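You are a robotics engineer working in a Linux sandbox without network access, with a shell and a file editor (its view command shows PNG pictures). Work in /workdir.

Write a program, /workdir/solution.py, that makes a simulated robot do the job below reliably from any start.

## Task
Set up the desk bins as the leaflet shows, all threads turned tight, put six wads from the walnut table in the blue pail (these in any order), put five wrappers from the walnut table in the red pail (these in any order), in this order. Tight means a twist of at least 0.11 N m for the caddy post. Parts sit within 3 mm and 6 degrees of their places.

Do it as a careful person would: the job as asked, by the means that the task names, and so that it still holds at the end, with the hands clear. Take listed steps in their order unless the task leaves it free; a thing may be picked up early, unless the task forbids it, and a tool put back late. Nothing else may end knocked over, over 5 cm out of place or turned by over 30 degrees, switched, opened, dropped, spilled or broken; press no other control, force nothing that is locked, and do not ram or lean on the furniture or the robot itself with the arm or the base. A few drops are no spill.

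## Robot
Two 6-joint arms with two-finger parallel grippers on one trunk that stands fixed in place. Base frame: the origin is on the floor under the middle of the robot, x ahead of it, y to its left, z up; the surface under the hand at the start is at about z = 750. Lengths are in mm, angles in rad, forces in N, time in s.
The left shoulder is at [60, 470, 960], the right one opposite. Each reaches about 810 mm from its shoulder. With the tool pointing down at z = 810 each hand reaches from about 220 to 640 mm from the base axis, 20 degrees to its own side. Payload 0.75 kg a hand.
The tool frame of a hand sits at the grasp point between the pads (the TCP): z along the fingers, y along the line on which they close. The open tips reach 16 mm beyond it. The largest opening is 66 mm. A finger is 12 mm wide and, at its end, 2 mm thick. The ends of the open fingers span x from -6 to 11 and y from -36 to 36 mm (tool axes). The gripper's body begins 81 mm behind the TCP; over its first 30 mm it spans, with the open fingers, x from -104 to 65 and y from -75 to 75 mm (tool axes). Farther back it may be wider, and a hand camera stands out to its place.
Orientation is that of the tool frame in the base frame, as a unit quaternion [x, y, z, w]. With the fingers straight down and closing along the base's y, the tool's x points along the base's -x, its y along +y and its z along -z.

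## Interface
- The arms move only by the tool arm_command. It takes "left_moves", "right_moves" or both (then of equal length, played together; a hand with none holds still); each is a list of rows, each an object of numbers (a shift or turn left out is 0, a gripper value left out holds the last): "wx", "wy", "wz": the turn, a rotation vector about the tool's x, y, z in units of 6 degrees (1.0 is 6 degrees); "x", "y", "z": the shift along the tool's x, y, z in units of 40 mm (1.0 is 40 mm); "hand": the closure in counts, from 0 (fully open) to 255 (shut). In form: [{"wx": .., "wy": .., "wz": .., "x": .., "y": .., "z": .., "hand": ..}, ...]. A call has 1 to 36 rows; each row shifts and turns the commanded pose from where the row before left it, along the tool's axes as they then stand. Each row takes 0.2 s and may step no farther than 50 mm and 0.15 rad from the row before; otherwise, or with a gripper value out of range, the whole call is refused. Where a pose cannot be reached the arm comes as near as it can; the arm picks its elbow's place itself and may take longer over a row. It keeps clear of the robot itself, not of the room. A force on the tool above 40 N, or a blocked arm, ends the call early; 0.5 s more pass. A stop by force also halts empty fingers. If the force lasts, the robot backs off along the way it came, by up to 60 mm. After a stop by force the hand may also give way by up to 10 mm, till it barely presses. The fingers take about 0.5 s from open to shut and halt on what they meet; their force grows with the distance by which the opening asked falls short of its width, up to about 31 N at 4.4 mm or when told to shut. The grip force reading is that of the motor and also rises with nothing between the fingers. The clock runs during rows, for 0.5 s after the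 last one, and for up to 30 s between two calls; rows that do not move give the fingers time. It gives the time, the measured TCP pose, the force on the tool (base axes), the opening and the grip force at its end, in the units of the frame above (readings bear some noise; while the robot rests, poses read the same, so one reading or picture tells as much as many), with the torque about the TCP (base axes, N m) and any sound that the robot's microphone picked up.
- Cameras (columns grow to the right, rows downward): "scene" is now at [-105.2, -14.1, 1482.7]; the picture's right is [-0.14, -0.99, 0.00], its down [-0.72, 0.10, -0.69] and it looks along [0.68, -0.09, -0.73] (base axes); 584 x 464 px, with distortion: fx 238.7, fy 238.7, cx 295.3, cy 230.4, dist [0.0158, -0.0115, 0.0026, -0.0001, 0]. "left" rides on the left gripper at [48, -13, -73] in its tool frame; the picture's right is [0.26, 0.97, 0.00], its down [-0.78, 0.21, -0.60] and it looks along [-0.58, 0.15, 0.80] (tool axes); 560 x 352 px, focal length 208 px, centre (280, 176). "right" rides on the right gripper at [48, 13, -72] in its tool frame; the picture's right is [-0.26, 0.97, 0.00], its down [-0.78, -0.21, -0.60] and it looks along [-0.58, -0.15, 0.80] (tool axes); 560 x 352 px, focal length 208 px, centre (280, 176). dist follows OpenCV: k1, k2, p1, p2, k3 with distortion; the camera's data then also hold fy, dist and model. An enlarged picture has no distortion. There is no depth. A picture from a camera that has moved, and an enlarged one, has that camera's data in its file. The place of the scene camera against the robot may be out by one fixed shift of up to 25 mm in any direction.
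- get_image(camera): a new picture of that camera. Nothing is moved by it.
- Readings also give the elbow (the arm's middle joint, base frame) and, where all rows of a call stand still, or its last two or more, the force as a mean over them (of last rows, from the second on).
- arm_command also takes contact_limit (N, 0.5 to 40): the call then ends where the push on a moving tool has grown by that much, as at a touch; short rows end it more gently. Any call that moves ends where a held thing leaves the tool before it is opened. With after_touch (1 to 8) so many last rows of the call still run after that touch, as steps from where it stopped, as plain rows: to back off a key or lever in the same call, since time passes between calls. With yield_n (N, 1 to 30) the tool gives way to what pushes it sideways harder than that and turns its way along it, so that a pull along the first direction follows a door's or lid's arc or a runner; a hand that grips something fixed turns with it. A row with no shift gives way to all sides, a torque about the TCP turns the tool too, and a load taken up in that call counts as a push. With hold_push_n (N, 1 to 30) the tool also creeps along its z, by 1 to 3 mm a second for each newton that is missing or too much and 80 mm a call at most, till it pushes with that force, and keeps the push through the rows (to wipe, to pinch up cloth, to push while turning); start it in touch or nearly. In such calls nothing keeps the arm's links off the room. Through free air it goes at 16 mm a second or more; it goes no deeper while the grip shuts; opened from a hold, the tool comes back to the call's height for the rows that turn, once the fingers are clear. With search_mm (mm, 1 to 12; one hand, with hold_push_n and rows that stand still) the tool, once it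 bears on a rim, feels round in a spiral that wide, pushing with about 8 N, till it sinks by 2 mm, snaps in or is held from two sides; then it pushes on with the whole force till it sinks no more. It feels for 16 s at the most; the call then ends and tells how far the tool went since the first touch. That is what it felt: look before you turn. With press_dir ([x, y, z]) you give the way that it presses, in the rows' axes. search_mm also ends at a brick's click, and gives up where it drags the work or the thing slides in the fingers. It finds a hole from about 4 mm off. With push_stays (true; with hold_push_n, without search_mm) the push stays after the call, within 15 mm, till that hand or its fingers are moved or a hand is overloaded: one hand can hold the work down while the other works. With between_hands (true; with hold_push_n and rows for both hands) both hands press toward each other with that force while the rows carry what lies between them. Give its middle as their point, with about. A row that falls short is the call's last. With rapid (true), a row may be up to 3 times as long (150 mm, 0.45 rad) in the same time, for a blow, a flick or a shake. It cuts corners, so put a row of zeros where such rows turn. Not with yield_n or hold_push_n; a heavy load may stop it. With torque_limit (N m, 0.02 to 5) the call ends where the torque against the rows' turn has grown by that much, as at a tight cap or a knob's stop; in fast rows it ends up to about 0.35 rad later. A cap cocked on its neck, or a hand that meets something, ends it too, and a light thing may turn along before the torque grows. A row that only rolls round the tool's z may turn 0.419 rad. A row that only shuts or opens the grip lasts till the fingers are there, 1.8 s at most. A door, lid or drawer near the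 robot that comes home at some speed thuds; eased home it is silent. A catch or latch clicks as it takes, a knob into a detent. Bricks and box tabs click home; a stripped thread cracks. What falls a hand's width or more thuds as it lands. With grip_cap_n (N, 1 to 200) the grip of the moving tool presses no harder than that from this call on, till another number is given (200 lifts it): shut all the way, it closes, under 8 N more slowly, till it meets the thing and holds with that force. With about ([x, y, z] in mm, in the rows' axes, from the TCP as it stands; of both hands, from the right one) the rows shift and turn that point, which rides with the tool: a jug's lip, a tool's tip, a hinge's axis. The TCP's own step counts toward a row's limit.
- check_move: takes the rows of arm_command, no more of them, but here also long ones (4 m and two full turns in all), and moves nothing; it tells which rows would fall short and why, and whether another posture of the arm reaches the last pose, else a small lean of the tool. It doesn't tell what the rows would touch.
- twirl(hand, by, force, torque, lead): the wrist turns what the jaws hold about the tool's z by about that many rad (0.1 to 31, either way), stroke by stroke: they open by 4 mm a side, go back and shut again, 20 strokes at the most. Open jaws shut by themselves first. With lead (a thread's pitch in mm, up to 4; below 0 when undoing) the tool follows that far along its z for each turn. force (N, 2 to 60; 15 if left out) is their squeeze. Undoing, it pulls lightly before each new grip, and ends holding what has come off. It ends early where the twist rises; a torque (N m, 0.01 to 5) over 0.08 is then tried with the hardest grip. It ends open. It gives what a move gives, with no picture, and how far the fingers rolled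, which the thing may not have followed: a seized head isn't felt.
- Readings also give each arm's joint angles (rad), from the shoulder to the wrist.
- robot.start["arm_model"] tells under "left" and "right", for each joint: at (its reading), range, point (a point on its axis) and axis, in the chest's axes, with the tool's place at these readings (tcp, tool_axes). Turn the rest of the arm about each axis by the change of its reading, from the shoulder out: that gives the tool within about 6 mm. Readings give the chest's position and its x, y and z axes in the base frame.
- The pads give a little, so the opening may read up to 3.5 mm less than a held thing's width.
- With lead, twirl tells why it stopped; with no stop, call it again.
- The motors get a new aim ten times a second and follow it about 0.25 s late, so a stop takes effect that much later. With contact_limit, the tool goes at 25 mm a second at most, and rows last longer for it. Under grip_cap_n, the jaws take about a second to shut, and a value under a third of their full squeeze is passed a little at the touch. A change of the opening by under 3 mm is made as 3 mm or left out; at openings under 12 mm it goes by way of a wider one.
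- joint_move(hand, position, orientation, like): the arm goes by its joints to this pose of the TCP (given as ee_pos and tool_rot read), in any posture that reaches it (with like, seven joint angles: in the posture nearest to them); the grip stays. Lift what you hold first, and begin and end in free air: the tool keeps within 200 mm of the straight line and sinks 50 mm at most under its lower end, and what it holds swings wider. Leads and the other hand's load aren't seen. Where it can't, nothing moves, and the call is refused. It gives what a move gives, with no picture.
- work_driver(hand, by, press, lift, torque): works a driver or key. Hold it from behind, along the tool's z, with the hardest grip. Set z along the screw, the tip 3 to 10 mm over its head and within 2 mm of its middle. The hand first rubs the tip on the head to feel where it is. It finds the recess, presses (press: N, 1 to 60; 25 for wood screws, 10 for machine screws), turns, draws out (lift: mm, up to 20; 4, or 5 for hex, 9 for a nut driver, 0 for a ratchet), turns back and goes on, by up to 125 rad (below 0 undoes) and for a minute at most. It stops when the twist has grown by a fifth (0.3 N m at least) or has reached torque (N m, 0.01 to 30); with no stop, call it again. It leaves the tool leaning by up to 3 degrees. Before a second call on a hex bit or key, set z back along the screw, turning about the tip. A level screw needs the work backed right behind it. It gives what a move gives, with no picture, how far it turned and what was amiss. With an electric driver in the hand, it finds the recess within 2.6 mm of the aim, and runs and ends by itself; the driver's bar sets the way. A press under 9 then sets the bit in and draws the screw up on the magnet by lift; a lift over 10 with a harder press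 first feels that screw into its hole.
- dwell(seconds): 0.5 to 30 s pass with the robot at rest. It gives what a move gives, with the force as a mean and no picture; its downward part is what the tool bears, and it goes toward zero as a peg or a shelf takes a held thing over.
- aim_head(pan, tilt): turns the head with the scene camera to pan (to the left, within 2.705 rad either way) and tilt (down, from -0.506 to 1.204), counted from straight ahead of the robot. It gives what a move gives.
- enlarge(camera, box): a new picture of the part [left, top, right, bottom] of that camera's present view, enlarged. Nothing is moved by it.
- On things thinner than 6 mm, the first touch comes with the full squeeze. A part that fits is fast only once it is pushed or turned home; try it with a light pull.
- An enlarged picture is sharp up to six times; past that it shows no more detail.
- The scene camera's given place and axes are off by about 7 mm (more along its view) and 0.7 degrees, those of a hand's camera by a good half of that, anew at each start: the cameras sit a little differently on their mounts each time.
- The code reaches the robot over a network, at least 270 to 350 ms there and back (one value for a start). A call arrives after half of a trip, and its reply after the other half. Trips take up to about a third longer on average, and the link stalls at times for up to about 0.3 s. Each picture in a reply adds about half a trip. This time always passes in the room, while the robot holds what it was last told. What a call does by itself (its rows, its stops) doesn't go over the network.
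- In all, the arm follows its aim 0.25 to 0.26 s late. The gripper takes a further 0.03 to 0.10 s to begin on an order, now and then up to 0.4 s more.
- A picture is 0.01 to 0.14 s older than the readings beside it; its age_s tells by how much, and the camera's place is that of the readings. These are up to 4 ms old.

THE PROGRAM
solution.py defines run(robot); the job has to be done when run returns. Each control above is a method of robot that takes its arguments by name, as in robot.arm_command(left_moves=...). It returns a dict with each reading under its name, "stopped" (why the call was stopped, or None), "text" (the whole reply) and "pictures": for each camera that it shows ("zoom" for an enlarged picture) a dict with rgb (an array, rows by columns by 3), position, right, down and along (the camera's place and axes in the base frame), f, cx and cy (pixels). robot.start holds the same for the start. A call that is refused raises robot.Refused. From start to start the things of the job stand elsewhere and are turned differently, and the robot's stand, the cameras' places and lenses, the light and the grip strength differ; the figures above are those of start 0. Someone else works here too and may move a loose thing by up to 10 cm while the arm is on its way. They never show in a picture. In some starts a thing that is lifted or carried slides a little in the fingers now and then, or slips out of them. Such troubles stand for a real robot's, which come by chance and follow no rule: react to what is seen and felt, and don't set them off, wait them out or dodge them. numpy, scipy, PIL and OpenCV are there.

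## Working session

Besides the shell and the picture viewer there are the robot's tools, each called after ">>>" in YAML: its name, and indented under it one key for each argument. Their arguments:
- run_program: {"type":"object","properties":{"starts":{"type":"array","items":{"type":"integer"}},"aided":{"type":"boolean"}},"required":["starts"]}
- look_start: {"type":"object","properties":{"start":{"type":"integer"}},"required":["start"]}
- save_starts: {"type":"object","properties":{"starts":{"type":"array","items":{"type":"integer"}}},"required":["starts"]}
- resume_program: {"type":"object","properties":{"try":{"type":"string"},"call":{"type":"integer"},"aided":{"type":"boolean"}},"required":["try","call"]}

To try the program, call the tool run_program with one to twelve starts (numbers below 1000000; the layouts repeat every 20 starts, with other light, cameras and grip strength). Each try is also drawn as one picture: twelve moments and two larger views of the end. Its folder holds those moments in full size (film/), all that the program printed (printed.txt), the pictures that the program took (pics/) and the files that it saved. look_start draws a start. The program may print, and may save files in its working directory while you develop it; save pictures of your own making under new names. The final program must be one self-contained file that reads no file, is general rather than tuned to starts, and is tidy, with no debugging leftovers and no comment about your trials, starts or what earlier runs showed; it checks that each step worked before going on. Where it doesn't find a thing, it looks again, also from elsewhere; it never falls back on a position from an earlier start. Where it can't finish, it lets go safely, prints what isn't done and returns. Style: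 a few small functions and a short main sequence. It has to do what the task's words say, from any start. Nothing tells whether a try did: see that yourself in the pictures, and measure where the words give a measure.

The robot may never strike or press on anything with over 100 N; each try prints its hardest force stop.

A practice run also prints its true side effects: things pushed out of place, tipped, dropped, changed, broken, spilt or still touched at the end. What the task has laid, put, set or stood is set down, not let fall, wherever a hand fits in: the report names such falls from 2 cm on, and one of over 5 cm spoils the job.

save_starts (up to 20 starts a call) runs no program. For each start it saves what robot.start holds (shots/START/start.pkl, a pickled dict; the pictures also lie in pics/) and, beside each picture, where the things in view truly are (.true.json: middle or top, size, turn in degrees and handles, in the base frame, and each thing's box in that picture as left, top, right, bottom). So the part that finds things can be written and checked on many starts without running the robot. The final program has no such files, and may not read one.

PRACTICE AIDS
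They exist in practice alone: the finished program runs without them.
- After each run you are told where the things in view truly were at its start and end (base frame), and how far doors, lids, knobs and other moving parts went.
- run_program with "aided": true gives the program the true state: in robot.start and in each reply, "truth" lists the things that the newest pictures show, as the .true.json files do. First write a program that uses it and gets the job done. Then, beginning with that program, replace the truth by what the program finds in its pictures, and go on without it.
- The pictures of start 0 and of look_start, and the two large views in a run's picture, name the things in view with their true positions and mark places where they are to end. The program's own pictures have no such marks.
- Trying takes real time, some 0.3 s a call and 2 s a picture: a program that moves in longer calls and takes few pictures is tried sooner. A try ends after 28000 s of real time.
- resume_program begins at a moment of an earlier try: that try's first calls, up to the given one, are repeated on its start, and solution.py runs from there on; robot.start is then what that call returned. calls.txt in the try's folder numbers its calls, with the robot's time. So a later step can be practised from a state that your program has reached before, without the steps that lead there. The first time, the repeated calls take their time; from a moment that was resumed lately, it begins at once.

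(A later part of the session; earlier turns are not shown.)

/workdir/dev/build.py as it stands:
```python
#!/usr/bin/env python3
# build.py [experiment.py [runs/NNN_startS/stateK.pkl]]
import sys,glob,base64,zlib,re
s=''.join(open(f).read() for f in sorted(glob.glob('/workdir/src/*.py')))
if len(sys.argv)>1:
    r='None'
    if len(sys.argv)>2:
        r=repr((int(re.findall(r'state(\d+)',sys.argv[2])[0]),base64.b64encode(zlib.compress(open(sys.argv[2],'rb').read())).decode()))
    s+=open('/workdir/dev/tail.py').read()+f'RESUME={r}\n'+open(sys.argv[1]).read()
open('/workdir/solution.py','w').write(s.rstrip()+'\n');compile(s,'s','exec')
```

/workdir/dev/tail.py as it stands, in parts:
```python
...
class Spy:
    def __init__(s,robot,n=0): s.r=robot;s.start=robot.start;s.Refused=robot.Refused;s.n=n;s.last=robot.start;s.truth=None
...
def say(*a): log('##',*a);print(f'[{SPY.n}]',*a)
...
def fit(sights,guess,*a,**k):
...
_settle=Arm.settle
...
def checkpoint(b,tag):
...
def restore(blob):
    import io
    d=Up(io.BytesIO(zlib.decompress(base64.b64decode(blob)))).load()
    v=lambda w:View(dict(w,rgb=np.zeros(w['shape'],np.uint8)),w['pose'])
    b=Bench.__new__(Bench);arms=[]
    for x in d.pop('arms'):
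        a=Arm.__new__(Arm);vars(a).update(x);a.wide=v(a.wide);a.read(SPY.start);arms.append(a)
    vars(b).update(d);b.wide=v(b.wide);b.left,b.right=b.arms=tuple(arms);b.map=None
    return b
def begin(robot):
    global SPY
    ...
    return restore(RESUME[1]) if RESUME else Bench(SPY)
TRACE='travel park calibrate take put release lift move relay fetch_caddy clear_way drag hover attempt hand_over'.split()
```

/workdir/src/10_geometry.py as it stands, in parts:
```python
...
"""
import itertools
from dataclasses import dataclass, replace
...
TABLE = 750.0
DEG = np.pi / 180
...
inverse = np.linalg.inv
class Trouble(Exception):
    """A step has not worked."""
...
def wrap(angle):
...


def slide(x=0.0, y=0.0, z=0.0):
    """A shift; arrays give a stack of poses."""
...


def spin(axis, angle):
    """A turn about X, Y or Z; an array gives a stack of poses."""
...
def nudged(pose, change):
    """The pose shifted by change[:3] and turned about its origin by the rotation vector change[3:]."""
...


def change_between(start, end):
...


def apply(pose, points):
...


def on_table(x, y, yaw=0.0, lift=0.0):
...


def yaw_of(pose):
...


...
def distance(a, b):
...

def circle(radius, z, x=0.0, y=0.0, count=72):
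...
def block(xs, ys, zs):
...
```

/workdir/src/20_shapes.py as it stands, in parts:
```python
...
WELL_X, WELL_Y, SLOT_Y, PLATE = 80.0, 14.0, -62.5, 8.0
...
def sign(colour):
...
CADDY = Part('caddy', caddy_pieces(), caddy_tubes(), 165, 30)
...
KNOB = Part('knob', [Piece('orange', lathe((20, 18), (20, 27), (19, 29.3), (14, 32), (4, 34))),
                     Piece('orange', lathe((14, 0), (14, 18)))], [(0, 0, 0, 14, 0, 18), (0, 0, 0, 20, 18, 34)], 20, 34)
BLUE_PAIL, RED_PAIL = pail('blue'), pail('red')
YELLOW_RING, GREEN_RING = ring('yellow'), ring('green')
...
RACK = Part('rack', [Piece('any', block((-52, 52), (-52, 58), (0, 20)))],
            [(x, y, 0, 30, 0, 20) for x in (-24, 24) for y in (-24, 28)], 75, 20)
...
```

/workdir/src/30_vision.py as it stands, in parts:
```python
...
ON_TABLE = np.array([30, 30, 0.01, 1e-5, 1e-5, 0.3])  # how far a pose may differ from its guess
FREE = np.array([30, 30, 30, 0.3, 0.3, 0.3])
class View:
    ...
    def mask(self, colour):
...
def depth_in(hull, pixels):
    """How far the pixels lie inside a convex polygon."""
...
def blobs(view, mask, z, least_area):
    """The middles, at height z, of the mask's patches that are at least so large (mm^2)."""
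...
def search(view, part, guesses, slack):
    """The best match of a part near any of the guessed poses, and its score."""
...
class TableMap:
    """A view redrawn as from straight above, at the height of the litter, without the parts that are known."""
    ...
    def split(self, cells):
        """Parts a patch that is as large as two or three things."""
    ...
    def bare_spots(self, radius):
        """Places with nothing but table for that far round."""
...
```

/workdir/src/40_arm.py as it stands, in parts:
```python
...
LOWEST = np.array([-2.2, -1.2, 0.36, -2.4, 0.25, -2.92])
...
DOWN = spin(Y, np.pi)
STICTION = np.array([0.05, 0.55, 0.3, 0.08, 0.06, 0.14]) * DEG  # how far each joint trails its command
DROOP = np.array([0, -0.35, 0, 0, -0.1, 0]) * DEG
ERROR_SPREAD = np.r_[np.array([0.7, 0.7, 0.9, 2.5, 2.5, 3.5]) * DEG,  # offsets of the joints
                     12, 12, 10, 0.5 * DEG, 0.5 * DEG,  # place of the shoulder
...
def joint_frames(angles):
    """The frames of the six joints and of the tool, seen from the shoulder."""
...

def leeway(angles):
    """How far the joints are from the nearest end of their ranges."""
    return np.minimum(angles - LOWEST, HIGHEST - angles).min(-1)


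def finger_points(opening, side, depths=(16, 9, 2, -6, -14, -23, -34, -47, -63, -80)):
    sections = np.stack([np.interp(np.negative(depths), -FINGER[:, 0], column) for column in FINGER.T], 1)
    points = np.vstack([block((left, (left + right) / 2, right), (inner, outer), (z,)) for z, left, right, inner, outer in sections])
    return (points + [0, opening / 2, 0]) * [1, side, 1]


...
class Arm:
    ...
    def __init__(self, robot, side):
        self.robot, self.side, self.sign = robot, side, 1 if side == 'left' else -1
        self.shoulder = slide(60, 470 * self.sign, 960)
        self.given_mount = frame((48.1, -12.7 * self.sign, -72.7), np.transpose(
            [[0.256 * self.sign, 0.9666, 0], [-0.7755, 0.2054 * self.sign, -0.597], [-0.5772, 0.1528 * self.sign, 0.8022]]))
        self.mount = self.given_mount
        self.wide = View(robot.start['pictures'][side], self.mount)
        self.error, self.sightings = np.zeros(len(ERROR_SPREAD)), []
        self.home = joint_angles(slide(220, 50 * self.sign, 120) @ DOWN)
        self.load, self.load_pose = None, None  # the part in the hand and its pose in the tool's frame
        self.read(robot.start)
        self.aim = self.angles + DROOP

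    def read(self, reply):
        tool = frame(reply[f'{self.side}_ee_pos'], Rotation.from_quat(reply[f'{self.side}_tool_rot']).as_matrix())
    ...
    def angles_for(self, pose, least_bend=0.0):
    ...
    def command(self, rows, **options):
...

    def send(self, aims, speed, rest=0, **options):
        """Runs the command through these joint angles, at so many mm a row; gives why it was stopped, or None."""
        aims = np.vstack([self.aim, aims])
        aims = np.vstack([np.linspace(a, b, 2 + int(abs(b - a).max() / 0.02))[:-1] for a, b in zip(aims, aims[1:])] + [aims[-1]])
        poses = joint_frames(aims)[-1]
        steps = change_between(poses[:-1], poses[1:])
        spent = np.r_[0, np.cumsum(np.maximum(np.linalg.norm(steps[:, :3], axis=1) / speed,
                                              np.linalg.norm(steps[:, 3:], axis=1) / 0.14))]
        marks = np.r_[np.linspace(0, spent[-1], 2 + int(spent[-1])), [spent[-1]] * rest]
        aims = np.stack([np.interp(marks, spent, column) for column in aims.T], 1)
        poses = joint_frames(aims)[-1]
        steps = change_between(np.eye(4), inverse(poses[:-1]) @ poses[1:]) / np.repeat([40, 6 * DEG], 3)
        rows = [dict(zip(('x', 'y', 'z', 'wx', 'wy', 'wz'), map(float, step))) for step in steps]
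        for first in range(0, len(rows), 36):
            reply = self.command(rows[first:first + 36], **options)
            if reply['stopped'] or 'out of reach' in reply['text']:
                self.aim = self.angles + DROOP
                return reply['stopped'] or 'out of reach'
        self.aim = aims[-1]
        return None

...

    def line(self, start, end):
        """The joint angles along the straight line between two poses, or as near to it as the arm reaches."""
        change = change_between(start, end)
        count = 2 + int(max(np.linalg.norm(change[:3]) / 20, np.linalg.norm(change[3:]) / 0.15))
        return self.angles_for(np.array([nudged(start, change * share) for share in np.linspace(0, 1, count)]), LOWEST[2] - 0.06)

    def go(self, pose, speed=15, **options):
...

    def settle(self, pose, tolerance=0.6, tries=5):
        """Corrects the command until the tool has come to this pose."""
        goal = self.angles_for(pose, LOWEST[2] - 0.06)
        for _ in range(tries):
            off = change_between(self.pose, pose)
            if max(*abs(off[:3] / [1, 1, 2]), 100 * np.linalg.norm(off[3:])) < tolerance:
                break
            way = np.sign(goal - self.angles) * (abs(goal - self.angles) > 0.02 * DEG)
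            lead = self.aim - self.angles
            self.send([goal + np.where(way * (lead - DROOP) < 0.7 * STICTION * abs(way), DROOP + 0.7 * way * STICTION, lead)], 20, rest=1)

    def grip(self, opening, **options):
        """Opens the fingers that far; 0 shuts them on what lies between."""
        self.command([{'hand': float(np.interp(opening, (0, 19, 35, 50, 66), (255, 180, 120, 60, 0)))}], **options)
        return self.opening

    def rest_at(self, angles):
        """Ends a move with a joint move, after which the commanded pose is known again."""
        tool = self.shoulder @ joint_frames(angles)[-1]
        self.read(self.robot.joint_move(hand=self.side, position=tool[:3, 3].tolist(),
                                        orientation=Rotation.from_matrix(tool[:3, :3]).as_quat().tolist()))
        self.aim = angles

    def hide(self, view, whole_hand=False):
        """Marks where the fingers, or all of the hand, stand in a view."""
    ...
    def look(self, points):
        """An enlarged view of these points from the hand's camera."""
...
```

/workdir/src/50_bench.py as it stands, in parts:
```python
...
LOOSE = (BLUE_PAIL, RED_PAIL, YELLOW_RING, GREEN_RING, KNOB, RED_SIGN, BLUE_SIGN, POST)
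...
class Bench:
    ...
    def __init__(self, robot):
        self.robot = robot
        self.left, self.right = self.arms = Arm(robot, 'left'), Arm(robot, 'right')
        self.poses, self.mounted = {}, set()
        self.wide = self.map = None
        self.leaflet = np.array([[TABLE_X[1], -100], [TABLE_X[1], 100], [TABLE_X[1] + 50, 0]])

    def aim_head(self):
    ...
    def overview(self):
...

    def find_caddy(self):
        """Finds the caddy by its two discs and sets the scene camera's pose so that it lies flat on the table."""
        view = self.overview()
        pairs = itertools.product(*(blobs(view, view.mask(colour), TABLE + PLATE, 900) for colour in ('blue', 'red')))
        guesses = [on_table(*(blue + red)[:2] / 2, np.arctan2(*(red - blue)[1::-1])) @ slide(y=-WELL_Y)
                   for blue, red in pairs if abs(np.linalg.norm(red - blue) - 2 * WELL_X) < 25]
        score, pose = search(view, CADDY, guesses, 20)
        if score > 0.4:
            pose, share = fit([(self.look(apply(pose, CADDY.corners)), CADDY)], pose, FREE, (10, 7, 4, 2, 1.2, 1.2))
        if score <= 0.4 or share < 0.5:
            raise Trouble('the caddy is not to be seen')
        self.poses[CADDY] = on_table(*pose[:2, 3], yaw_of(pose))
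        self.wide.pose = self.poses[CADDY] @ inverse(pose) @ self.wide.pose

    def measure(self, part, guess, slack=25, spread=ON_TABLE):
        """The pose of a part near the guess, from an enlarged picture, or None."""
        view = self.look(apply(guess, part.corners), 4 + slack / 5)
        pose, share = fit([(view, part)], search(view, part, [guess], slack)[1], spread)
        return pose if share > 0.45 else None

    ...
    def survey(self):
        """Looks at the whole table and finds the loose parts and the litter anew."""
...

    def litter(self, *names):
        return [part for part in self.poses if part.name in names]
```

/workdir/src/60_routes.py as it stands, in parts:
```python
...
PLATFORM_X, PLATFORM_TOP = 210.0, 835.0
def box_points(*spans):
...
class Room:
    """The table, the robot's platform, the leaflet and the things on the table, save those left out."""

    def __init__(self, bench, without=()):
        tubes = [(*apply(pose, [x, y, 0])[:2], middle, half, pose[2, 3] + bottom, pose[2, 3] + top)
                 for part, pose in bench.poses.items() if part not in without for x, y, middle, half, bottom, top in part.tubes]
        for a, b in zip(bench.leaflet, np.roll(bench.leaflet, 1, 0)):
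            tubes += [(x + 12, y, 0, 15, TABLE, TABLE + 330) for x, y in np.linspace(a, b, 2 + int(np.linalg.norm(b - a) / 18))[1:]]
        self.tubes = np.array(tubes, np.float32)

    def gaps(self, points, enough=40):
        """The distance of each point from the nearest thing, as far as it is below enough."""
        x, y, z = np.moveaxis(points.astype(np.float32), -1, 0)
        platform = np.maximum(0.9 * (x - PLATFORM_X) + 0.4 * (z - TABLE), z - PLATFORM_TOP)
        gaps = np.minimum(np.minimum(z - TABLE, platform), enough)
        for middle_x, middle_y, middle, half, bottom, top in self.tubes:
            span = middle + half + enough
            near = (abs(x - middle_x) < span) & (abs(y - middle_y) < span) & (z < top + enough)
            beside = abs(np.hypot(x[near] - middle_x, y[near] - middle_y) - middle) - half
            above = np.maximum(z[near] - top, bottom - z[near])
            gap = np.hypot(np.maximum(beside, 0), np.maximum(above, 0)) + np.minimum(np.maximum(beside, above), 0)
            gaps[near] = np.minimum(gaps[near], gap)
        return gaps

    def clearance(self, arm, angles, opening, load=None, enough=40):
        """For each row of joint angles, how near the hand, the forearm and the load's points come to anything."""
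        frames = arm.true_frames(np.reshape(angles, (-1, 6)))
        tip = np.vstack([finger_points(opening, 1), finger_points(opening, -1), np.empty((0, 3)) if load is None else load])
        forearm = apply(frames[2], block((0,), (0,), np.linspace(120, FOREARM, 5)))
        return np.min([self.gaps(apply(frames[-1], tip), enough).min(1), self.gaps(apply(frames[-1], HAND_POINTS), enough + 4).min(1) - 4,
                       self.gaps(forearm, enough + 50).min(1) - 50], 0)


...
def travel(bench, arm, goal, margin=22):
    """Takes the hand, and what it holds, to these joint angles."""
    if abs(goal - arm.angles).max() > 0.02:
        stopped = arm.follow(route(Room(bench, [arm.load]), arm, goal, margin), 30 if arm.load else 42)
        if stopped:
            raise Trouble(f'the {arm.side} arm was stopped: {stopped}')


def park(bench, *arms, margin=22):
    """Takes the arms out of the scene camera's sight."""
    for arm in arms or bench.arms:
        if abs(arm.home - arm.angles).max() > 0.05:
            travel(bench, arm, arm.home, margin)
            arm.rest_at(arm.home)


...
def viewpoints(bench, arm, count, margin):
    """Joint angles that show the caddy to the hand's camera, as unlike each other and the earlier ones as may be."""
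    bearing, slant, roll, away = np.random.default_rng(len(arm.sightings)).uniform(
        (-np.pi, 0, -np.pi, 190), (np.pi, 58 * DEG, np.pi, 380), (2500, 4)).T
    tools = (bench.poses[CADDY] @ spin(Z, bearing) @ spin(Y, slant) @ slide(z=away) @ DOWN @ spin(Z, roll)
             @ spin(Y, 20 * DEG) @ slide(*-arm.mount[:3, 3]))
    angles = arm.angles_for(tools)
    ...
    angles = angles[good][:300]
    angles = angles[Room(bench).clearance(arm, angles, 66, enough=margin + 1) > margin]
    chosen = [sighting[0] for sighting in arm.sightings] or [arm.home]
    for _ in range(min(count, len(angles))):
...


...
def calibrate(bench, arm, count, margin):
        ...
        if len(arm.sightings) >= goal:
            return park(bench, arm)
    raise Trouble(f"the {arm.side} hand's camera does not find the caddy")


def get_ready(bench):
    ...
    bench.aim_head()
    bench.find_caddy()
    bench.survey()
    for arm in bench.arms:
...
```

```bash
cd /workdir; python3 - <<'E'
p='src/40_arm.py';s=open(p).read()
s=s.replace('''STICTION = np.array([0.05, 0.55, 0.3, 0.08, 0.06, 0.14]) * DEG  # how far each joint trails its command
DROOP = np.array([0, -0.35, 0, 0, -0.1, 0]) * DEG
''','''STICTION = np.array([0.16, 0.7, 0.4, 0.16, 0.22, 0.18]) * DEG  # how far each joint trails its command
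''')
s=s.replace('''def leeway(angles):''','''def droop(angles):
    """How far the arm's weight pulls each joint from its command."""
    outreach = np.linalg.norm(joint_frames(angles)[-1][..., :2, 3], axis=-1)
    return (np.array([0, 0.1, 0.35, 0, 0, 0]) + np.multiply.outer(outreach, [0, 0.0019, 0, 0, 0, 0])) * DEG


def leeway(angles):''')
s=s.replace("        self.aim = self.angles + DROOP\n\n    def read","        self.aim, self.trim = self.angles - droop(self.angles), np.zeros(6)  # the command, and what it needs beyond the droop\n\n    def read")
i=s.index("    def send(self");j=s.index("    def line(self")
s=s[:i]+'''    def send(self, aims, **options):
        """Runs the command through these joint angles, one to a row; gives why it was stopped, or None."""
        poses = joint_frames(np.vstack([self.aim, aims]))[-1]
        steps = change_between(np.eye(4), inverse(poses[:-1]) @ poses[1:]) / np.repeat([40, 6 * DEG], 3)
        rows = [dict(zip(('x', 'y', 'z', 'wx', 'wy', 'wz'), map(float, step))) for step in steps]
        for first in range(0, len(rows), 36):
            reply = self.command(rows[first:first + 36], **options)
            if reply['stopped'] or 'out of reach' in reply['text']:
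                self.aim = self.angles - droop(self.angles) + self.trim
                return reply['stopped'] or 'out of reach'
        self.aim = aims[-1]
        return None

    def follow(self, path, speed=40, **options):
        """Moves through a list of joint angles at so many mm a row; the command leads each joint by its friction."""
        path = np.vstack([self.angles, path])
        lead = self.trim - droop(path[1:]) + STICTION * np.tanh(np.diff(path, axis=0) / (0.1 * DEG))
        aims = np.vstack([self.aim, np.stack([path[:-1] + lead, path[1:] + lead], 1).reshape(-1, 6)])
        return self.send(paced(aims, speed), **options)

'''+s[j:]
i=s.index("    def settle(self");j=s.index("    def grip(self")
s=s[:i]+'''    def settle(self, pose, tolerance=0.7, tries=4):
        """Corrects the command until the tool has come to this pose; a fading sway frees the joints from their friction."""
        goal = self.angles_for(pose, LOWEST[2] - 0.06)
        sway = np.outer(np.repeat(SWAY, HOLD), STICTION * [1, 1, -1, 1, 1, 1])
        for _ in range(tries):
            off = change_between(self.pose, pose)
            if max(*abs(off[:3] / [1, 1, 2]), 100 * np.linalg.norm(off[3:])) < tolerance or self.send(goal - droop(goal) + self.trim + sway):
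                break
            self.trim = self.trim + 0.9 * (goal - self.angles)

'''+s[j:]
s=s.replace('''def finger_points(''','''def paced(aims, speed):
    """Joint angles along a path through the aims, for each row of at most so many mm."""
    aims = np.vstack([np.linspace(a, b, 2 + int(abs(b - a).max() / 0.02))[:-1] for a, b in zip(aims, aims[1:])] + [aims[-1]])
    poses = joint_frames(aims)[-1]
    steps = change_between(poses[:-1], poses[1:])
    spent = np.cumsum(np.maximum(np.linalg.norm(steps[:, :3], axis=1) / speed, np.linalg.norm(steps[:, 3:], axis=1) / 0.14))
    marks = np.linspace(0, spent[-1], 2 + int(spent[-1]))[1:]
    return np.stack([np.interp(marks, np.r_[0, spent], column) for column in aims.T], 1)


def finger_points(''')
s=s.replace('''        self.read(self.robot.joint_move(hand=self.side, position=tool[:3, 3].tolist(),
                                        orientation=Rotation.from_matrix(tool[:3, :3]).as_quat().tolist()))
        self.aim = angles
''','''        with contextlib.suppress(self.robot.Refused):
            self.read(self.robot.joint_move(hand=self.side, position=tool[:3, 3].tolist(),
                                            orientation=Rotation.from_matrix(tool[:3, :3]).as_quat().tolist()))
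            self.aim, self.trim = angles, np.zeros(6)
''')
open(p,'w').write(s)
p='src/10_geometry.py';s=open(p).read()
s=s.replace("import itertools","import contextlib\nimport itertools");open(p,'w').write(s)
E
cat > dev/x2.py <<'E'
def run(robot):
    global SWAY,HOLD
    b=begin(robot);D=[]
    for arm in b.arms:
        start = arm.pose
        arm.follow(np.vstack([arm.line(start, slide(z=max(1040 - start[2, 3], 0)) @ start), arm.home]))
        arm.rest_at(arm.home)
    A=b.right;rng=np.random.default_rng(1)
    for pi,p in enumerate((slide(350,-80,950)@DOWN, slide(380,-400,990)@DOWN@spin(Z,1.5))):
        g=A.angles_for(p);A.follow([g]);A.rest_at(g)
        for v,(SWAY,HOLD) in enumerate([([-1.5,1.3,-1.1,.9,-.7,.5,0],2),([-2.2,2,-1.8,1.6,-1.4,1.2,-1,.8,-.6,.4,0],1),([-3,2.8,-2.6,2.4,-2.2,2,-1.8,1.6,-1.4,1.2,-1,.8,-.6,.4,0],1),([-1.7,1.6,-1.45,1.3,-1.15,1,-.85,.7,-.55,0],2)]):
            o=[]
            for k in range(4):
                t=slide(*rng.uniform(-15,15,3))@p;A.go(t);e=[change_between(t,A.pose)]
                for j in range(2):
                    _settle(A,t,0,1);e.append(change_between(t,A.pose))
                t=slide(z=-15)@t;A.go(t,6);e.append(change_between(t,A.pose));o.append(e)
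            o=np.array(o)/[1,1,1,DEG,DEG,DEG]
            say(pi,v,*np.sqrt((o[:,:,:3]**2).mean(0)),np.round(np.sqrt((o[:,2,3:]**2).mean()),2),np.round(A.trim/DEG*10))
E
dev/build.py dev/x2.py
```

```text
(no output)
```

>>> run_program:
  starts: [0,7]

```text
start 0: the program ran to its end; ended at 363 s after 136 calls; force stops 0; side effects: none; picture: runs/012_start0/film.png
truly, at the start (base frame, mm): bin caddy middle [580.0, -99.0, 765.0], turned -88.0 degrees; blue pail middle [664.0, 139.0, 810.0], turned 90.0 degrees; blue sign middle [516.0, -536.0, 779.0], turned -112.0 degrees; red pail middle [629.0, -343.0, 810.0], turned 171.0 degrees; red sign middle [484.0, -523.0, 779.0], turned -112.0 degrees; caddy post middle [549.0, -549.0, 834.0], turned 68.0 degrees; carrying knob middle [599.0, 267.0, 767.0], turned -85.0 degrees; yellow pail ring middle [749.0, 300.0, 758.0], turned -24.0 degrees; green pail ring middle [684.0, -509.0, 758.0], turned 98.0 degrees; wad middle [388.0, -365.0, 763.0], turned -69.0 degrees; wad middle [368.0, 16.0, 763.0], turned -30.0 degrees; wad middle [478.0, -347.0, 763.0], turned -31.0 degrees; wad middle [297.0, -339.0, 762.0], turned -31.0 degrees; wad middle [430.0, 150.0, 761.0], turned -76.0 degrees; wad middle [348.0, 145.0, 762.0], turned 12.0 degrees; wrapper middle [702.0, -218.0, 760.0], turned 90.0 degrees
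truly, at the end (base frame, mm): bin caddy middle [580.0, -99.0, 765.0], turned -88.0 degrees; blue pail middle [664.0, 139.0, 810.0], turned 90.0 degrees; blue sign middle [516.0, -536.0, 779.0], turned -112.0 degrees; red pail middle [629.0, -343.0, 810.0], turned 171.0 degrees; red sign middle [484.0, -523.0, 779.0], turned -112.0 degrees; caddy post middle [549.0, -549.0, 834.0], turned 68.0 degrees; carrying knob middle [599.0, 267.0, 767.0], turned -85.0 degrees; yellow pail ring middle [749.0, 300.0, 758.0], turned -24.0 degrees; green pail ring middle [684.0, -509.0, 758.0], turned 98.0 degrees; wad middle [388.0, -365.0, 763.0], turned -69.0 degrees; wad middle [368.0, 16.0, 763.0], turned -30.0 degrees; wad middle [478.0, -347.0, 763.0], turned -31.0 degrees; wad middle [297.0, -339.0, 762.0], turned -31.0 degrees; wad middle [430.0, 150.0, 761.0], turned -76.0 degrees; wad middle [348.0, 145.0, 762.0], turned 12.0 degrees; wrapper middle [702.0, -218.0, 760.0], turned 90.0 degrees
[22] 0 0 [1.  0.5 2.2] [0.8 0.7 1.5] [1.2 0.6 0.9] [0.9 1.2 1.6] 0.2 [ 0. -2.  1.  0. -1. -1.]
[38] 0 1 [0.9 1.1 1.8] [0.5 0.7 1.6] [0.9 0.6 0.6] [0.6 0.6 1.5] 0.08 [ 2.  0.  1. -1. -2.  1.]
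[54] 0 2 [0.5 1.  1.5] [0.8 0.6 0.6] [0.6 0.3 1.3] [0.1 0.1 0.3] 0.18 [ 1. -2.  0. -1. -3. -1.]
[70] 0 3 [0.4 0.8 1.6] [0.8 0.8 1. ] [0.8 0.5 1. ] [0.4 0.8 1.8] 0.15 [ 2. -1. -1.  0. -2.  2.]
[88] 1 0 [0.8 0.6 1.1] [0.9 0.5 0.6] [0.7 0.6 0.9] [0.9 0.8 0.8] 0.11 [-1. -1.  0. -1.  1. -3.]
[104] 1 1 [1.1 1.1 1.2] [0.9 1.2 0.6] [0.7 0.3 0.8] [0.8 0.3 0.9] 0.18 [ 1. -0. -1. -1.  2.  4.]
[120] 1 2 [1.  0.7 1.3] [0.6 0.2 0.9] [0.6 0.3 0.8] [0.7 0.4 0.7] 0.13 [-1.  0. -3.  1. -0. -2.]
[136] 1 3 [0.7 1.  1.5] [1.2 0.4 1. ] [0.7 0.5 0.8] [0.5 0.4 1.1] 0.14 [-2.  4. -4.  2.  1. -3.]

start 7: the program ran to its end; ended at 365 s after 136 calls; force stops 0; side effects: none; picture: runs/012_start7/film.png
truly, at the start (base frame, mm): bin caddy middle [610.0, -118.0, 765.0], turned -90.0 degrees; blue pail middle [613.0, 124.0, 810.0], turned -83.0 degrees; blue sign middle [416.0, -510.0, 779.0], turned -65.0 degrees; red pail middle [559.0, -351.0, 810.0], turned 179.0 degrees; red sign middle [384.0, -525.0, 779.0], turned -65.0 degrees; caddy post middle [448.0, -495.0, 834.0], turned 115.0 degrees; carrying knob middle [292.0, -16.0, 767.0], turned 162.0 degrees; yellow pail ring middle [744.0, 298.0, 758.0], turned 163.0 degrees; green pail ring middle [685.0, -541.0, 758.0], turned 146.0 degrees; wad middle [371.0, 25.0, 763.0], turned 140.0 degrees; wad middle [422.0, 138.0, 763.0], turned -146.0 degrees; wad middle [310.0, -293.0, 763.0], turned 75.0 degrees; wad middle [392.0, 293.0, 762.0], turned -84.0 degrees; wad middle [489.0, 64.0, 761.0], turned -12.0 degrees; wad middle [439.0, -301.0, 762.0], turned -151.0 degrees; wrapper middle [459.0, -158.0, 760.0], turned -77.0 degrees
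truly, at the end (base frame, mm): bin caddy middle [610.0, -118.0, 765.0], turned -90.0 degrees; blue pail middle [613.0, 124.0, 810.0], turned -83.0 degrees; blue sign middle [416.0, -510.0, 779.0], turned -65.0 degrees; red pail middle [559.0, -351.0, 810.0], turned 179.0 degrees; red sign middle [384.0, -525.0, 779.0], turned -65.0 degrees; caddy post middle [448.0, -495.0, 834.0], turned 115.0 degrees; carrying knob middle [292.0, -16.0, 767.0], turned 162.0 degrees; yellow pail ring middle [744.0, 298.0, 758.0], turned 163.0 degrees; green pail ring middle [685.0, -541.0, 758.0], turned 146.0 degrees; wad middle [371.0, 25.0, 763.0], turned 140.0 degrees; wad middle [422.0, 138.0, 763.0], turned -146.0 degrees; wad middle [310.0, -293.0, 763.0], turned 75.0 degrees; wad middle [392.0, 293.0, 762.0], turned -84.0 degrees; wad middle [489.0, 64.0, 761.0], turned -12.0 degrees; wad middle [439.0, -301.0, 762.0], turned -151.0 degrees; wrapper middle [459.0, -158.0, 760.0], turned -77.0 degrees
[22] 0 0 [0.8 1.6 1.7] [0.8 0.7 1.7] [1.  0.8 1.2] [0.7 0.8 1.8] 0.17 [-0. -0. -2.  0. -2.  1.]
[38] 0 1 [0.7 0.9 2.5] [0.5 0.5 1.2] [0.6 0.5 0.5] [0.7 0.6 0.7] 0.12 [ 0.  3. -4. -0.  1. -3.]
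[54] 0 2 [0.6 1.1 1.5] [1.1 1.1 1.1] [1.  1.1 1.8] [0.8 1.1 0.7] 0.21 [-0.  2. -6.  0.  2. -0.]
[70] 0 3 [1.  1.5 2. ] [1.2 1.3 1. ] [0.5 0.8 0.8] [0.9 0.7 1.3] 0.19 [ 0. -1. -1. -1.  3. -0.]
[88] 1 0 [0.5 0.7 0.8] [0.9 0.7 0.8] [0.6 1.  0.4] [1.  0.8 0.5] 0.16 [ 1.  1. -2.  0.  0.  0.]
[104] 1 1 [1.3 1.  2.1] [1.1 0.8 1.1] [0.9 0.3 0.7] [0.7 0.2 0.4] 0.14 [ 1.  2. -3. -0.  1. -0.]
[120] 1 2 [0.5 0.5 1.4] [0.6 0.3 0.9] [0.2 0.3 0.7] [0.9 0.8 0.9] 0.14 [ 2.  4. -3. -1.  1.  3.]
[136] 1 3 [0.6 1.  1.6] [0.7 0.2 0.4] [0.5 0.3 0.4] [0.4 0.3 0.8] 0.12 [ 2.  4. -2. -1.  0.  1.]
```

```bash
cd /workdir; python3 - <<'E'
p='src/40_arm.py';s=open(p).read()
s=s.replace("ERROR_SPREAD = np.r_","SWAY = np.outer([-2.2, 2, -1.8, 1.6, -1.4, 1.2, -1, 0.8, -0.6, 0.4, 0], STICTION * [1, 1, -1, 1, 1, 1])\nERROR_SPREAD = np.r_",1)
s=s.replace("        sway = np.outer(np.repeat(SWAY, HOLD), STICTION * [1, 1, -1, 1, 1, 1])\n","").replace("self.trim + sway","self.trim + SWAY").replace("tolerance=0.7, tries=4","tolerance=0.9, tries=3")
s=s.replace("self.trim = self.trim + 0.9 * (goal - self.angles)","self.trim = self.trim + 0.7 * (goal - self.angles)")
s=s.replace('''    def grip(self, opening''','''    def relax(self):
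        """Takes the command back to where the tool is, so that it presses on nothing."""
        self.send(paced(np.array([self.aim, self.angles - droop(self.angles) + self.trim]), 20))

    def grip(self, opening''')
open(p,'w').write(s)
p='src/60_routes.py';s=open(p).read()
s=s.replace('''    def gaps(self, points, enough=40):''','''    def gaps(self, points, enough=40, table=TABLE):''').replace("np.minimum(z - TABLE, platform)","np.minimum(z - table, platform)")
s=s.replace("self.gaps(apply(frames[-1], tip), enough).min(1), self.gaps","self.gaps(apply(frames[-1], tip), enough, TABLE - 10).min(1),\n                       self.gaps")
s=s.replace('''    def __init__(self, bench, without=()):''','''    def __init__(self, poses, leaflet):''').replace("for part, pose in bench.poses.items() if part not in without for x","for part, pose in poses.items() for x").replace("zip(bench.leaflet, np.roll(bench.leaflet, 1, 0))","zip(leaflet, np.roll(leaflet, 1, 0))")
s=s.replace(", save those left out","").replace("Room(bench, [arm.load])","bench.room()").replace("Room(bench)","bench.room()")
s=s.replace('''        for middle_x, middle_y, middle, half, bottom, top in self.tubes:
            span = middle + half + enough
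''','''        least, most = points.min((0, 1), initial=1e4), points.max((0, 1), initial=-1e4)
        for middle_x, middle_y, middle, half, bottom, top in self.tubes:
            span = middle + half + enough
            if not (least[0] - span < middle_x < most[0] + span and least[1] - span < middle_y < most[1] + span):
                continue
''')
open(p,'w').write(s)
p='src/50_bench.py';s=open(p).read()
s=s.replace('''    def litter(self, *names):''','''    def room(self, changes=()):
        """The room as it is, or with some things elsewhere or, for None, gone."""
        return Room({part: pose for part, pose in {**self.poses, **dict(changes)}.items() if pose is not None}, self.leaflet)

    def litter(self, *names):''')
open(p,'w').write(s)
E
cat > src/70_handling.py <<'E'
# ---------------------------------------------------------------- taking and setting down

STAND_OFF = 65.0
LEANS = np.arange(-60, 61, 10) * DEG
ALL_ROUND = np.arange(0, 360, 15) * DEG


@dataclass(eq=False)
class Grips:
    """Poses of the tool in a part's frame, the opening to come with, the widths that mean a hold, and a cost for each pose."""
    poses: np.ndarray
    opening: float
    widths: tuple
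    costs: np.ndarray = 0.0

    def __post_init__(self):
        self.costs = self.costs + 1.5 * np.arccos(np.clip(-self.poses[:, 2, 2], -1, 1)) ** 2

    def upright(self):
        return Grips(self.poses[self.poses[:, 2, 2] < -0.99], self.opening, self.widths)


def from_above(places, leans=LEANS):
    """Tool poses at these places that close along their y, either way round, and lean about it."""
    return (np.reshape(places, (-1, 1, 1, 4, 4)) @ DOWN @ spin(Z, np.array([[0], [np.pi]])) @ spin(Y, leans)).reshape(-1, 4, 4)


def all_round(radius, z, slope=0.0):
    return spin(Z, ALL_ROUND) @ slide(0, radius, z) @ spin(X, -slope)


def resting(poses, opening, height):
    """The tool poses, raised till the lower fingertip is at this height."""
    tips = apply(poses, block((-3.5, 8), (-opening / 2 - 2, opening / 2 + 2), (16,)))
    return slide(z=height - tips[..., 2].min(1)) @ poses


def litter_grips(turns):
    turn, roll = block(turns, np.array([-14, 0, 14]) * DEG).T
    poses = resting(from_above(spin(Z, turn) @ spin(X, roll)), 66, 2.5)
    return Grips(poses, 66, (8, 58), np.repeat(0.8 * turn ** 2 + 5 * roll ** 2, 2 * len(LEANS)))


def sign_grips(side):
    """By an upper corner, with the hand leaning far out to that side and its camera low."""
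    poses = from_above(slide(21 * side, 0, 33), np.array([-62, -56, -50, 50, 56, 62]) * DEG)
    return Grips(poses[(poses[:, 0, 2] * side < 0) & (poses[:, 2, 0] < 0)], 20, (1.5, 7))


GRIPS = {'pail': Grips(from_above(all_round(56.2, 113, 4.4 * DEG), LEANS[1:-1]), 30, (0.3, 9)),
         'ring': Grips(resting(from_above(all_round(57.6, 0)), 0, 2), 34, (5, 16)),
         'knob': Grips(from_above(all_round(0, 24)[:12], LEANS[1:-1]), 62, (33, 43)),
         'post': Grips(from_above(all_round(0, 121)[:12], LEANS[2:-2]), 46, (17, 25)),
         'sign': sign_grips(1),
         'wad': litter_grips(np.arange(-75, 76, 15) * DEG),
         'wrapper': litter_grips(np.arange(-30, 31, 10) * DEG)}


def grips_of(part):
    return GRIPS[part.name.split()[-1]]


def merits(bench, arm, part, place, grips, wanted):
    """How well each wanted grip serves with the part at this place; minus infinity where it does not."""
    merit = np.full(len(grips.poses), -np.inf)
    rows = np.flatnonzero(wanted)
    angles = arm.angles_for(place @ grips.poses[rows, None] @ slide(z=[0, -25, -STAND_OFF]))
    free = leeway(angles).min(1) * (np.ptp(angles, axis=1).max(1) < 1)
    rows, angles, free = rows[free > 0.02], angles[free > 0.02], free[free > 0.02]
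    gaps = bench.room({part: place}).clearance(arm, angles, grips.opening, enough=12).reshape(-1, 3).min(1)
    merit[rows] = np.where(gaps > 3, gaps / 12 + 2 * np.minimum(free, 0.3), -np.inf)
    return merit


def choose(bench, part, grips, arms, places=None, start=None):
    """The best arm, grip and place for taking the part from where it is, or from start, to one of the places; or None."""
    options = []
    for arm in arms:
        merit = merits(bench, arm, part, bench.poses[part] if start is None else start, grips, np.ones(len(grips.poses)))
        merit += bench.chance.normal(0, 0.15 * min(bench.failures, 3), len(merit)) - grips.costs
        best = np.isfinite(merit) & (merit >= np.sort(merit)[-min(len(merit), 400 // len([0] if places is None else places) + 20)])
        for place in [None] if places is None else places:
            total = merit if place is None else merit + merits(bench, arm, part, place, grips, best)
            options.append((total.max(), arm, grips.poses[total.argmax()], place))
    merit, *choice = max(options, key=lambda option: option[0])
    return choice if np.isfinite(merit) else None


def examine(bench, arm, part):
    """Measures a part with the hand's camera; tells whether it was where it had been thought to be."""
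    guess = bench.poses[part]
    if part.name in ('wad', 'wrapper'):
        view = arm.look(apply(guess, circle(70, 10)))
        kit = {other: pose for other, pose in bench.poses.items() if other in LOOSE or other in (CADDY, RACK)}
        found = TableMap(view, guess[0, 3] + np.array([-75, 75]), guess[1, 3] + np.array([-75, 75]), kit).litter()
        pose = min((pose for name, pose in found if name == part.name), key=lambda pose: distance(pose, guess), default=None)
        if pose is not None:
            pose = on_table(*pose[:2, 3], yaw_of(guess) + (part.name == 'wrapper') * wrap(2 * (yaw_of(pose) - yaw_of(guess))) / 2)
    else:
        view = arm.look(apply(guess, part.corners * [1.2, 1.2, 1]))
        pose, share = fit([(view, part)], guess, ON_TABLE)
        if share < 0.6:
            pose, share = fit([(view, part)], search(view, part, [guess], 35)[1], ON_TABLE)
        pose = pose if share > 0.5 else None
    if pose is None:
        raise Trouble(f'the {part.name} is no longer where it was')
    bench.poses[part] = pose
    return distance(pose, guess) < 10 and abs(wrap(yaw_of(pose) - yaw_of(guess))) < 15 * DEG


def close_in(bench, arm, part, grips, grip):
    """Brings the open fingers round the part and shuts them; gives False if it has moved and must be thought over."""
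    park(bench, *(other for other in bench.arms if other is not arm and not other.load), None)
    arm.grip(66)
    travel(bench, arm, arm.angles_for(bench.poses[part] @ grip @ slide(z=-STAND_OFF)))
    if not examine(bench, arm, part):
        return False
    tool = bench.poses[part] @ grip
    arm.grip(grips.opening)
    arm.go(tool @ slide(z=-28))
    arm.settle(tool @ slide(z=-28), 1.5)
    arm.go(tool, 8, contact_limit=10)
    if np.linalg.norm(change_between(arm.pose, tool)[:3]) > 7:
        arm.go(tool @ slide(z=-STAND_OFF))
        raise Trouble(f'the fingers met something on their way to the {part.name}')
    arm.load, arm.load_pose = part, inverse(arm.pose) @ bench.poses.pop(part)
    if not grips.widths[0] < arm.grip(0) < grips.widths[1]:
        raise Trouble(f'the fingers missed the {part.name}')
    return True


def take(bench, arm, part, grips, grip):
    if not close_in(bench, arm, part, grips, grip):
        return False
    stopped = arm.go(slide(z=30) @ arm.pose, 10)
    if stopped or arm.opening < grips.widths[0]:
        raise Trouble(f'the {part.name} did not come up: {stopped}')
    return True


def release(bench, arm, opening):
    """Lets go of the load where it is and backs out."""
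    arm.relax()
    bench.poses[arm.load], arm.load = arm.pose @ arm.load_pose, None
    arm.grip(opening)
    arm.go(arm.pose @ slide(z=-45))


def locate_load(bench, arm):
    """Measures how the part lies in the hand, with the hand's camera and the scene camera together."""
    part, guess = replace(arm.load, sunk=0), arm.pose @ arm.load_pose
    corners = apply(guess, part.corners * 1.15)
    sights = [(arm.look(corners), part), (arm.hide(bench.look(corners), whole_hand=True), part)]
    spread = np.r_[4, 4, 4, 0.1, 0.1, 0.1]
    pose, share = fit(sights, guess, spread, (6, 4, 2, 1.2))
    if share < 0.55:
        pose, share = fit(sights, pose, 2 * spread, (16, 10, 6, 4, 2, 1.2))
    if share < 0.4:
        raise Trouble(f'the {part.name} is not seen in the hand')
    arm.load_pose = inverse(arm.pose) @ pose


def holding(arm, place, above=0.0):
    """The tool's pose that has the load so far above a place."""
    return slide(z=above) @ place @ inverse(arm.load_pose)


def set_down(bench, arm, place):
    opening = grips_of(arm.load).opening
    travel(bench, arm, arm.angles_for(holding(arm, place, 22)))
    if arm.load in LOOSE:
        locate_load(bench, arm)
        arm.go(holding(arm, place, 12))
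    arm.go(holding(arm, place, -1.5), 8, contact_limit=8)
    release(bench, arm, opening)


def free_spots(bench, part, near, keep_out=None):
    """Bare places on the table for the part, the nearest to a point first."""
    spots = bench.map.bare_spots(min(part.radius + 12, 70))
    points = np.insert(spots, 2, TABLE + 10, axis=1)[:, None]
    spots = spots[bench.room({part: None}).gaps(points, 120, 0)[:, 0] > part.radius + 22]
    spots = spots[(spots[:, 0] > PLATFORM_X + part.radius + 25) & (spots[:, 0] < 700)]
    if keep_out is not None:
        spots = spots[depth_in(keep_out, spots) < -part.radius]
    return spots[np.argsort(np.linalg.norm(spots - near, axis=1))]


def shift_to(bench, part, spots, suits):
    """Moves the part to the first of the spots where it can be put so that it suits; gives False if there is none."""
    start, grips, refused = bench.poses[part], grips_of(part), []
    arms = [arm for arm in bench.arms if choose(bench, part, grips, [arm])]
    for spot in spots if arms else ():
        if len(refused) < 25 and all(np.linalg.norm(spot - other) > 35 for other in refused):
            places = [place for place in on_table(*spot, yaw_of(start) + ALL_ROUND[::3]) if suits(place)]
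            choice = choose(bench, part, grips, arms, places) if places else None
            if choice:
                arm, grip, place = choice
                if take(bench, arm, part, grips, grip):
                    set_down(bench, arm, place)
                return True
            refused.append(spot)
    return False


def in_easy_reach(arm, spots, farthest=540):
    away = np.linalg.norm(spots - arm.shoulder[:2, 3], axis=1)
    return (away > 270) & (away < farthest)


def pick_for(bench, part, grips, arm, places=None):
    """Takes the part with a grip that serves for one of the places, setting it down on the way if need be; gives the place."""
    for _ in range(4):
        choice = choose(bench, part, grips, [arm], places)
        if choice:
            if take(bench, arm, part, grips, choice[1]):
                return choice[2]
            continue
        for farthest in (540, 600, 660, 700):
            spots = free_spots(bench, part, bench.poses[part][:2, 3])
            if shift_to(bench, part, spots[in_easy_reach(arm, spots, farthest)], lambda place: choose(bench, part, grips, [arm], places, place)):
                break
        else:
            raise Trouble(f'there is no way to take the {part.name}')
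    raise Trouble(f'the {part.name} could not be taken')


E
cat > src/75_caddy.py <<'E'
# ---------------------------------------------------------------- bringing the caddy within reach of both arms

WORKPLACE = on_table(338, 0, -90 * DEG)
TURNING_X = 400.0
BY_BOTH_WELLS = Grips(from_above(slide(0, WELL_Y, 28), LEANS[2:-2]), 66, (50, 60))
BY_ONE_WALL = Grips(resting(from_above(slide([[-WELL_X], [WELL_X]], WELL_Y) @ all_round(54.5, 0)), 0, PLATE + 3), 26, (2.5, 10))
BY_ONE_WALL.costs += np.linalg.norm(BY_ONE_WALL.poses[:, :2, 3], axis=1) / 40
FOOTPRINT = box_points((-150, 150), (-74, 74), (10, 25))


def turn_to_go(pose):
    return wrap(yaw_of(WORKPLACE) - yaw_of(pose))


def between(start, end, count=12):
    return np.array([nudged(start, share * change_between(start, end)) for share in np.linspace(0, 1, count)])


def caddy_lane(pose):
    """The outline of the ground that the caddy will cross, and that the hands need beside it."""
    areas = [apply(pose, FOOTPRINT * [1.1, 1, 1]), apply(WORKPLACE, FOOTPRINT * [1.25, 1.2, 1])]
    if abs(turn_to_go(pose)) > 35 * DEG:
        areas.append(circle(180, 0, TURNING_X))
    return cv2.convexHull(np.vstack(areas)[:, :2].astype(np.float32))[:, 0]


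def clear_lane(bench):
    """Moves the small things out of the caddy's way, each to the side of the arm that will need it."""
    lane = caddy_lane(bench.poses[CADDY])
    behind = bench.poses[CADDY][0, 3] + 40
    for _ in range(20):
        in_way = [part for part, pose in bench.poses.items() if part is not CADDY and part is not RACK and not part.sunk
                  and depth_in(lane, pose[None, :2, 3])[0] > -part.radius and pose[0, 3] < behind]
        if not in_way:
            return
        if not any(move_aside(bench, part, lane, wanted) for wanted in (True, False) for part in in_way):
            raise Trouble(f"the {in_way[0].name} is in the caddy's way")


def move_aside(bench, part, lane, to_its_side):
    arm = bench.arm_for(part)
    spots = free_spots(bench, part, np.array([330, 330 * arm.sign]) if to_its_side else bench.poses[part][:2, 3], lane)
    return shift_to(bench, part, spots[in_easy_reach(arm, spots)] if to_its_side else spots, lambda place: True)


def next_stages(pose):
    """Where the caddy might go next and by which grips, the best first."""
    x, y, yaw, turn = pose[0, 3], pose[1, 3], yaw_of(pose), turn_to_go(pose)
    if abs(turn) < 35 * DEG:
        yield WORKPLACE, BY_BOTH_WELLS
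    else:
        for share in (1, 0.5):
            if x < TURNING_X + 40:
                yield on_table(TURNING_X, 0, yaw + share * np.clip(turn, -100 * DEG, 100 * DEG)), BY_BOTH_WELLS
        yield on_table(TURNING_X, 0, yaw), BY_BOTH_WELLS
    for grips, step, share in itertools.product((BY_BOTH_WELLS, BY_ONE_WALL), (130, 70), (1, 0.4)):
        if x > TURNING_X + 20:
            yield on_table(max(x - step, TURNING_X), y * share, yaw), grips
    yield on_table(x + 15, y + np.sign(y) * 40, yaw), BY_ONE_WALL


def drag_once(bench):
    start = bench.poses[CADDY]
    others = bench.room({CADDY: None})
    for goal, grips in next_stages(start):
        track = between(start, goal)
        gaps = others.gaps(apply(track, FOOTPRINT), table=0).min(1)
        choice = gaps.min() > min(gaps[0] - 2, 8) and choose(bench, CADDY, grips, bench.arms, [goal])
        if choice:
            arm, grip, _ = choice
            path = arm.angles_for(track @ grip)
            if abs(np.diff(path, axis=0)).max() < 0.6 and others.clearance(arm, path, grips.opening).min() > 3:
                if close_in(bench, arm, CADDY, grips, grip):
                    arm.follow(arm.angles_for(between(arm.pose @ arm.load_pose, goal) @ inverse(arm.load_pose)), 12)
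                    release(bench, arm, grips.opening)
                return
    raise Trouble('there is no way to draw the caddy nearer')


def fetch_caddy(bench):
    for _ in range(8):
        pose = bench.poses[CADDY]
        if abs(pose[0, 3] - WORKPLACE[0, 3]) < 9 and abs(pose[1, 3]) < 15 and abs(turn_to_go(pose)) < 5 * DEG:
            return
        clear_lane(bench)
        drag_once(bench)
        park(bench)
        bench.find_caddy()
        bench.survey()
    raise Trouble('the caddy does not come to its place')


E
python3 - <<'E'
p='/workdir/src/50_bench.py';s=open(p).read()
s=s.replace("        self.wide = self.map = None\n","        self.wide = self.map = None\n        self.failures, self.chance = 0, np.random.default_rng(0)  # after a failure, other grips get their chance\n")
s=s.replace('''    def litter(self, *names):''','''    def arm_for(self, part):
        return self.left if part in (KNOB, BLUE_PAIL, YELLOW_RING) or part.name == 'wad' else self.right

    def litter(self, *names):''')
i=s.index("    def find_caddy");j=s.index("    def measure(")
s=s[:i]+'''    def find_caddy(self, level=False):
        """Finds the caddy by its two discs; with level, sets the scene camera's pose so that it lies flat on the table."""
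        view = self.overview()
        pairs = itertools.product(*(blobs(view, view.mask(colour), TABLE + PLATE, 900) for colour in ('blue', 'red')))
        guesses = [on_table(*(blue + red)[:2] / 2, np.arctan2(*(red - blue)[1::-1])) @ slide(y=-WELL_Y)
                   for blue, red in pairs if abs(np.linalg.norm(red - blue) - 2 * WELL_X) < 25]
        score, pose = search(view, CADDY, guesses, 20)
        if score > 0.4:
            sights = [(self.look(apply(pose, CADDY.corners)), CADDY)]
            pose, share = fit(sights, pose, FREE if level else ON_TABLE, (10, 7, 4, 2, 1.2, 1.2))
        if score <= 0.4 or share < 0.5:
            raise Trouble('the caddy is not to be seen')
        self.poses[CADDY] = on_table(*pose[:2, 3], yaw_of(pose))
        if level:
            self.wide.pose = self.poses[CADDY] @ inverse(pose) @ self.wide.pose

'''+s[j:]
open(p,'w').write(s)
p='/workdir/src/60_routes.py';s=open(p).read()
s=s.replace("    bench.find_caddy()\n","    bench.find_caddy(level=True)\n")
s=s.replace('''def park(bench, *arms, margin=22):
    """Takes the arms out of the scene camera's sight."""
    for arm in arms or bench.arms:
        if abs(arm.home - arm.angles).max() > 0.05:
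            travel(bench, arm, arm.home, margin)
''','''def park(bench, but=None):
    """Takes the empty hands out of the scene camera's sight."""
    for arm in bench.arms:
        if arm is not but and not arm.load and abs(arm.home - arm.angles).max() > 0.05:
            travel(bench, arm, arm.home)
''').replace("return park(bench, arm)","return park(bench)")
open(p,'w').write(s)
p='/workdir/src/70_handling.py';s=open(p).read()
s=s.replace("    park(bench, *(other for other in bench.arms if other is not arm and not other.load), None)\n","    park(bench, but=arm)\n")
open(p,'w').write(s)
p='/workdir/src/40_arm.py';s=open(p).read()
s=s.replace('''        self.command([{'hand': float(np.interp(opening, (0, 19, 35, 50, 66), (255, 180, 120, 60, 0)))}], **options)
''','''        if opening == 0 or abs(opening - self.opening) > 2:
            self.command([{'hand': float(np.interp(opening, (0, 19, 35, 50, 66), (255, 180, 120, 60, 0)))}], **options)
''')
open(p,'w').write(s)
p='/workdir/dev/tail.py';s=open(p).read()
s=s.replace("TRACE='travel park calibrate take put release lift move relay fetch_caddy clear_way drag hover attempt hand_over'","TRACE='calibrate close_in set_down release shift_to pick_for fetch_caddy clear_lane drag_once hand_over examine'")
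s=s.replace("b.map=None\n","b.map=None\n    if not any(a.load for a in arms) and all(abs(a.home-a.angles).max()<.06 for a in arms): b.survey()\n")
s+='''
def guarded(b,f,*a):
    try: return f(b,*a)
    except Exception as e:
        say('FAILED',f.__name__,repr(e) if isinstance(e,Trouble) else traceback.format_exc()[-900:]);raise SystemExit
'''
open(p,'w').write(s)
E
cat > dev/x1.py <<'E'
def run(robot):
  try:
    b=begin(robot)
    guarded(b,get_ready);checkpoint(b,'ready')
    guarded(b,fetch_caddy);checkpoint(b,'fetched')
    for a in b.arms: guarded(b,calibrate,a,5,40)
    checkpoint(b,'calibrated')
  except SystemExit: pass
E
dev/build.py dev/x1.py; python3 -c "
exec(open('dev/lib.py').read())
for k,g in GRIPS.items(): print(k,g.poses.shape)"
```

```text
Traceback (most recent call last):
  File "<string>", line 2, in <module>
    exec(open('dev/lib.py').read())
    ~~~~^^^^^^^^^^^^^^^^^^^^^^^^^^^
  File "<string>", line 2, in <module>
    exec(open('dev/lib.py').read())
    ~~~~^^^^^^^^^^^^^^^^^^^^^^^^^^^
  File "<string>", line 998, in <module>
  File "<string>", line 982, in litter_grips
TypeError: block() missing 1 required positional argument: 'zs'
```

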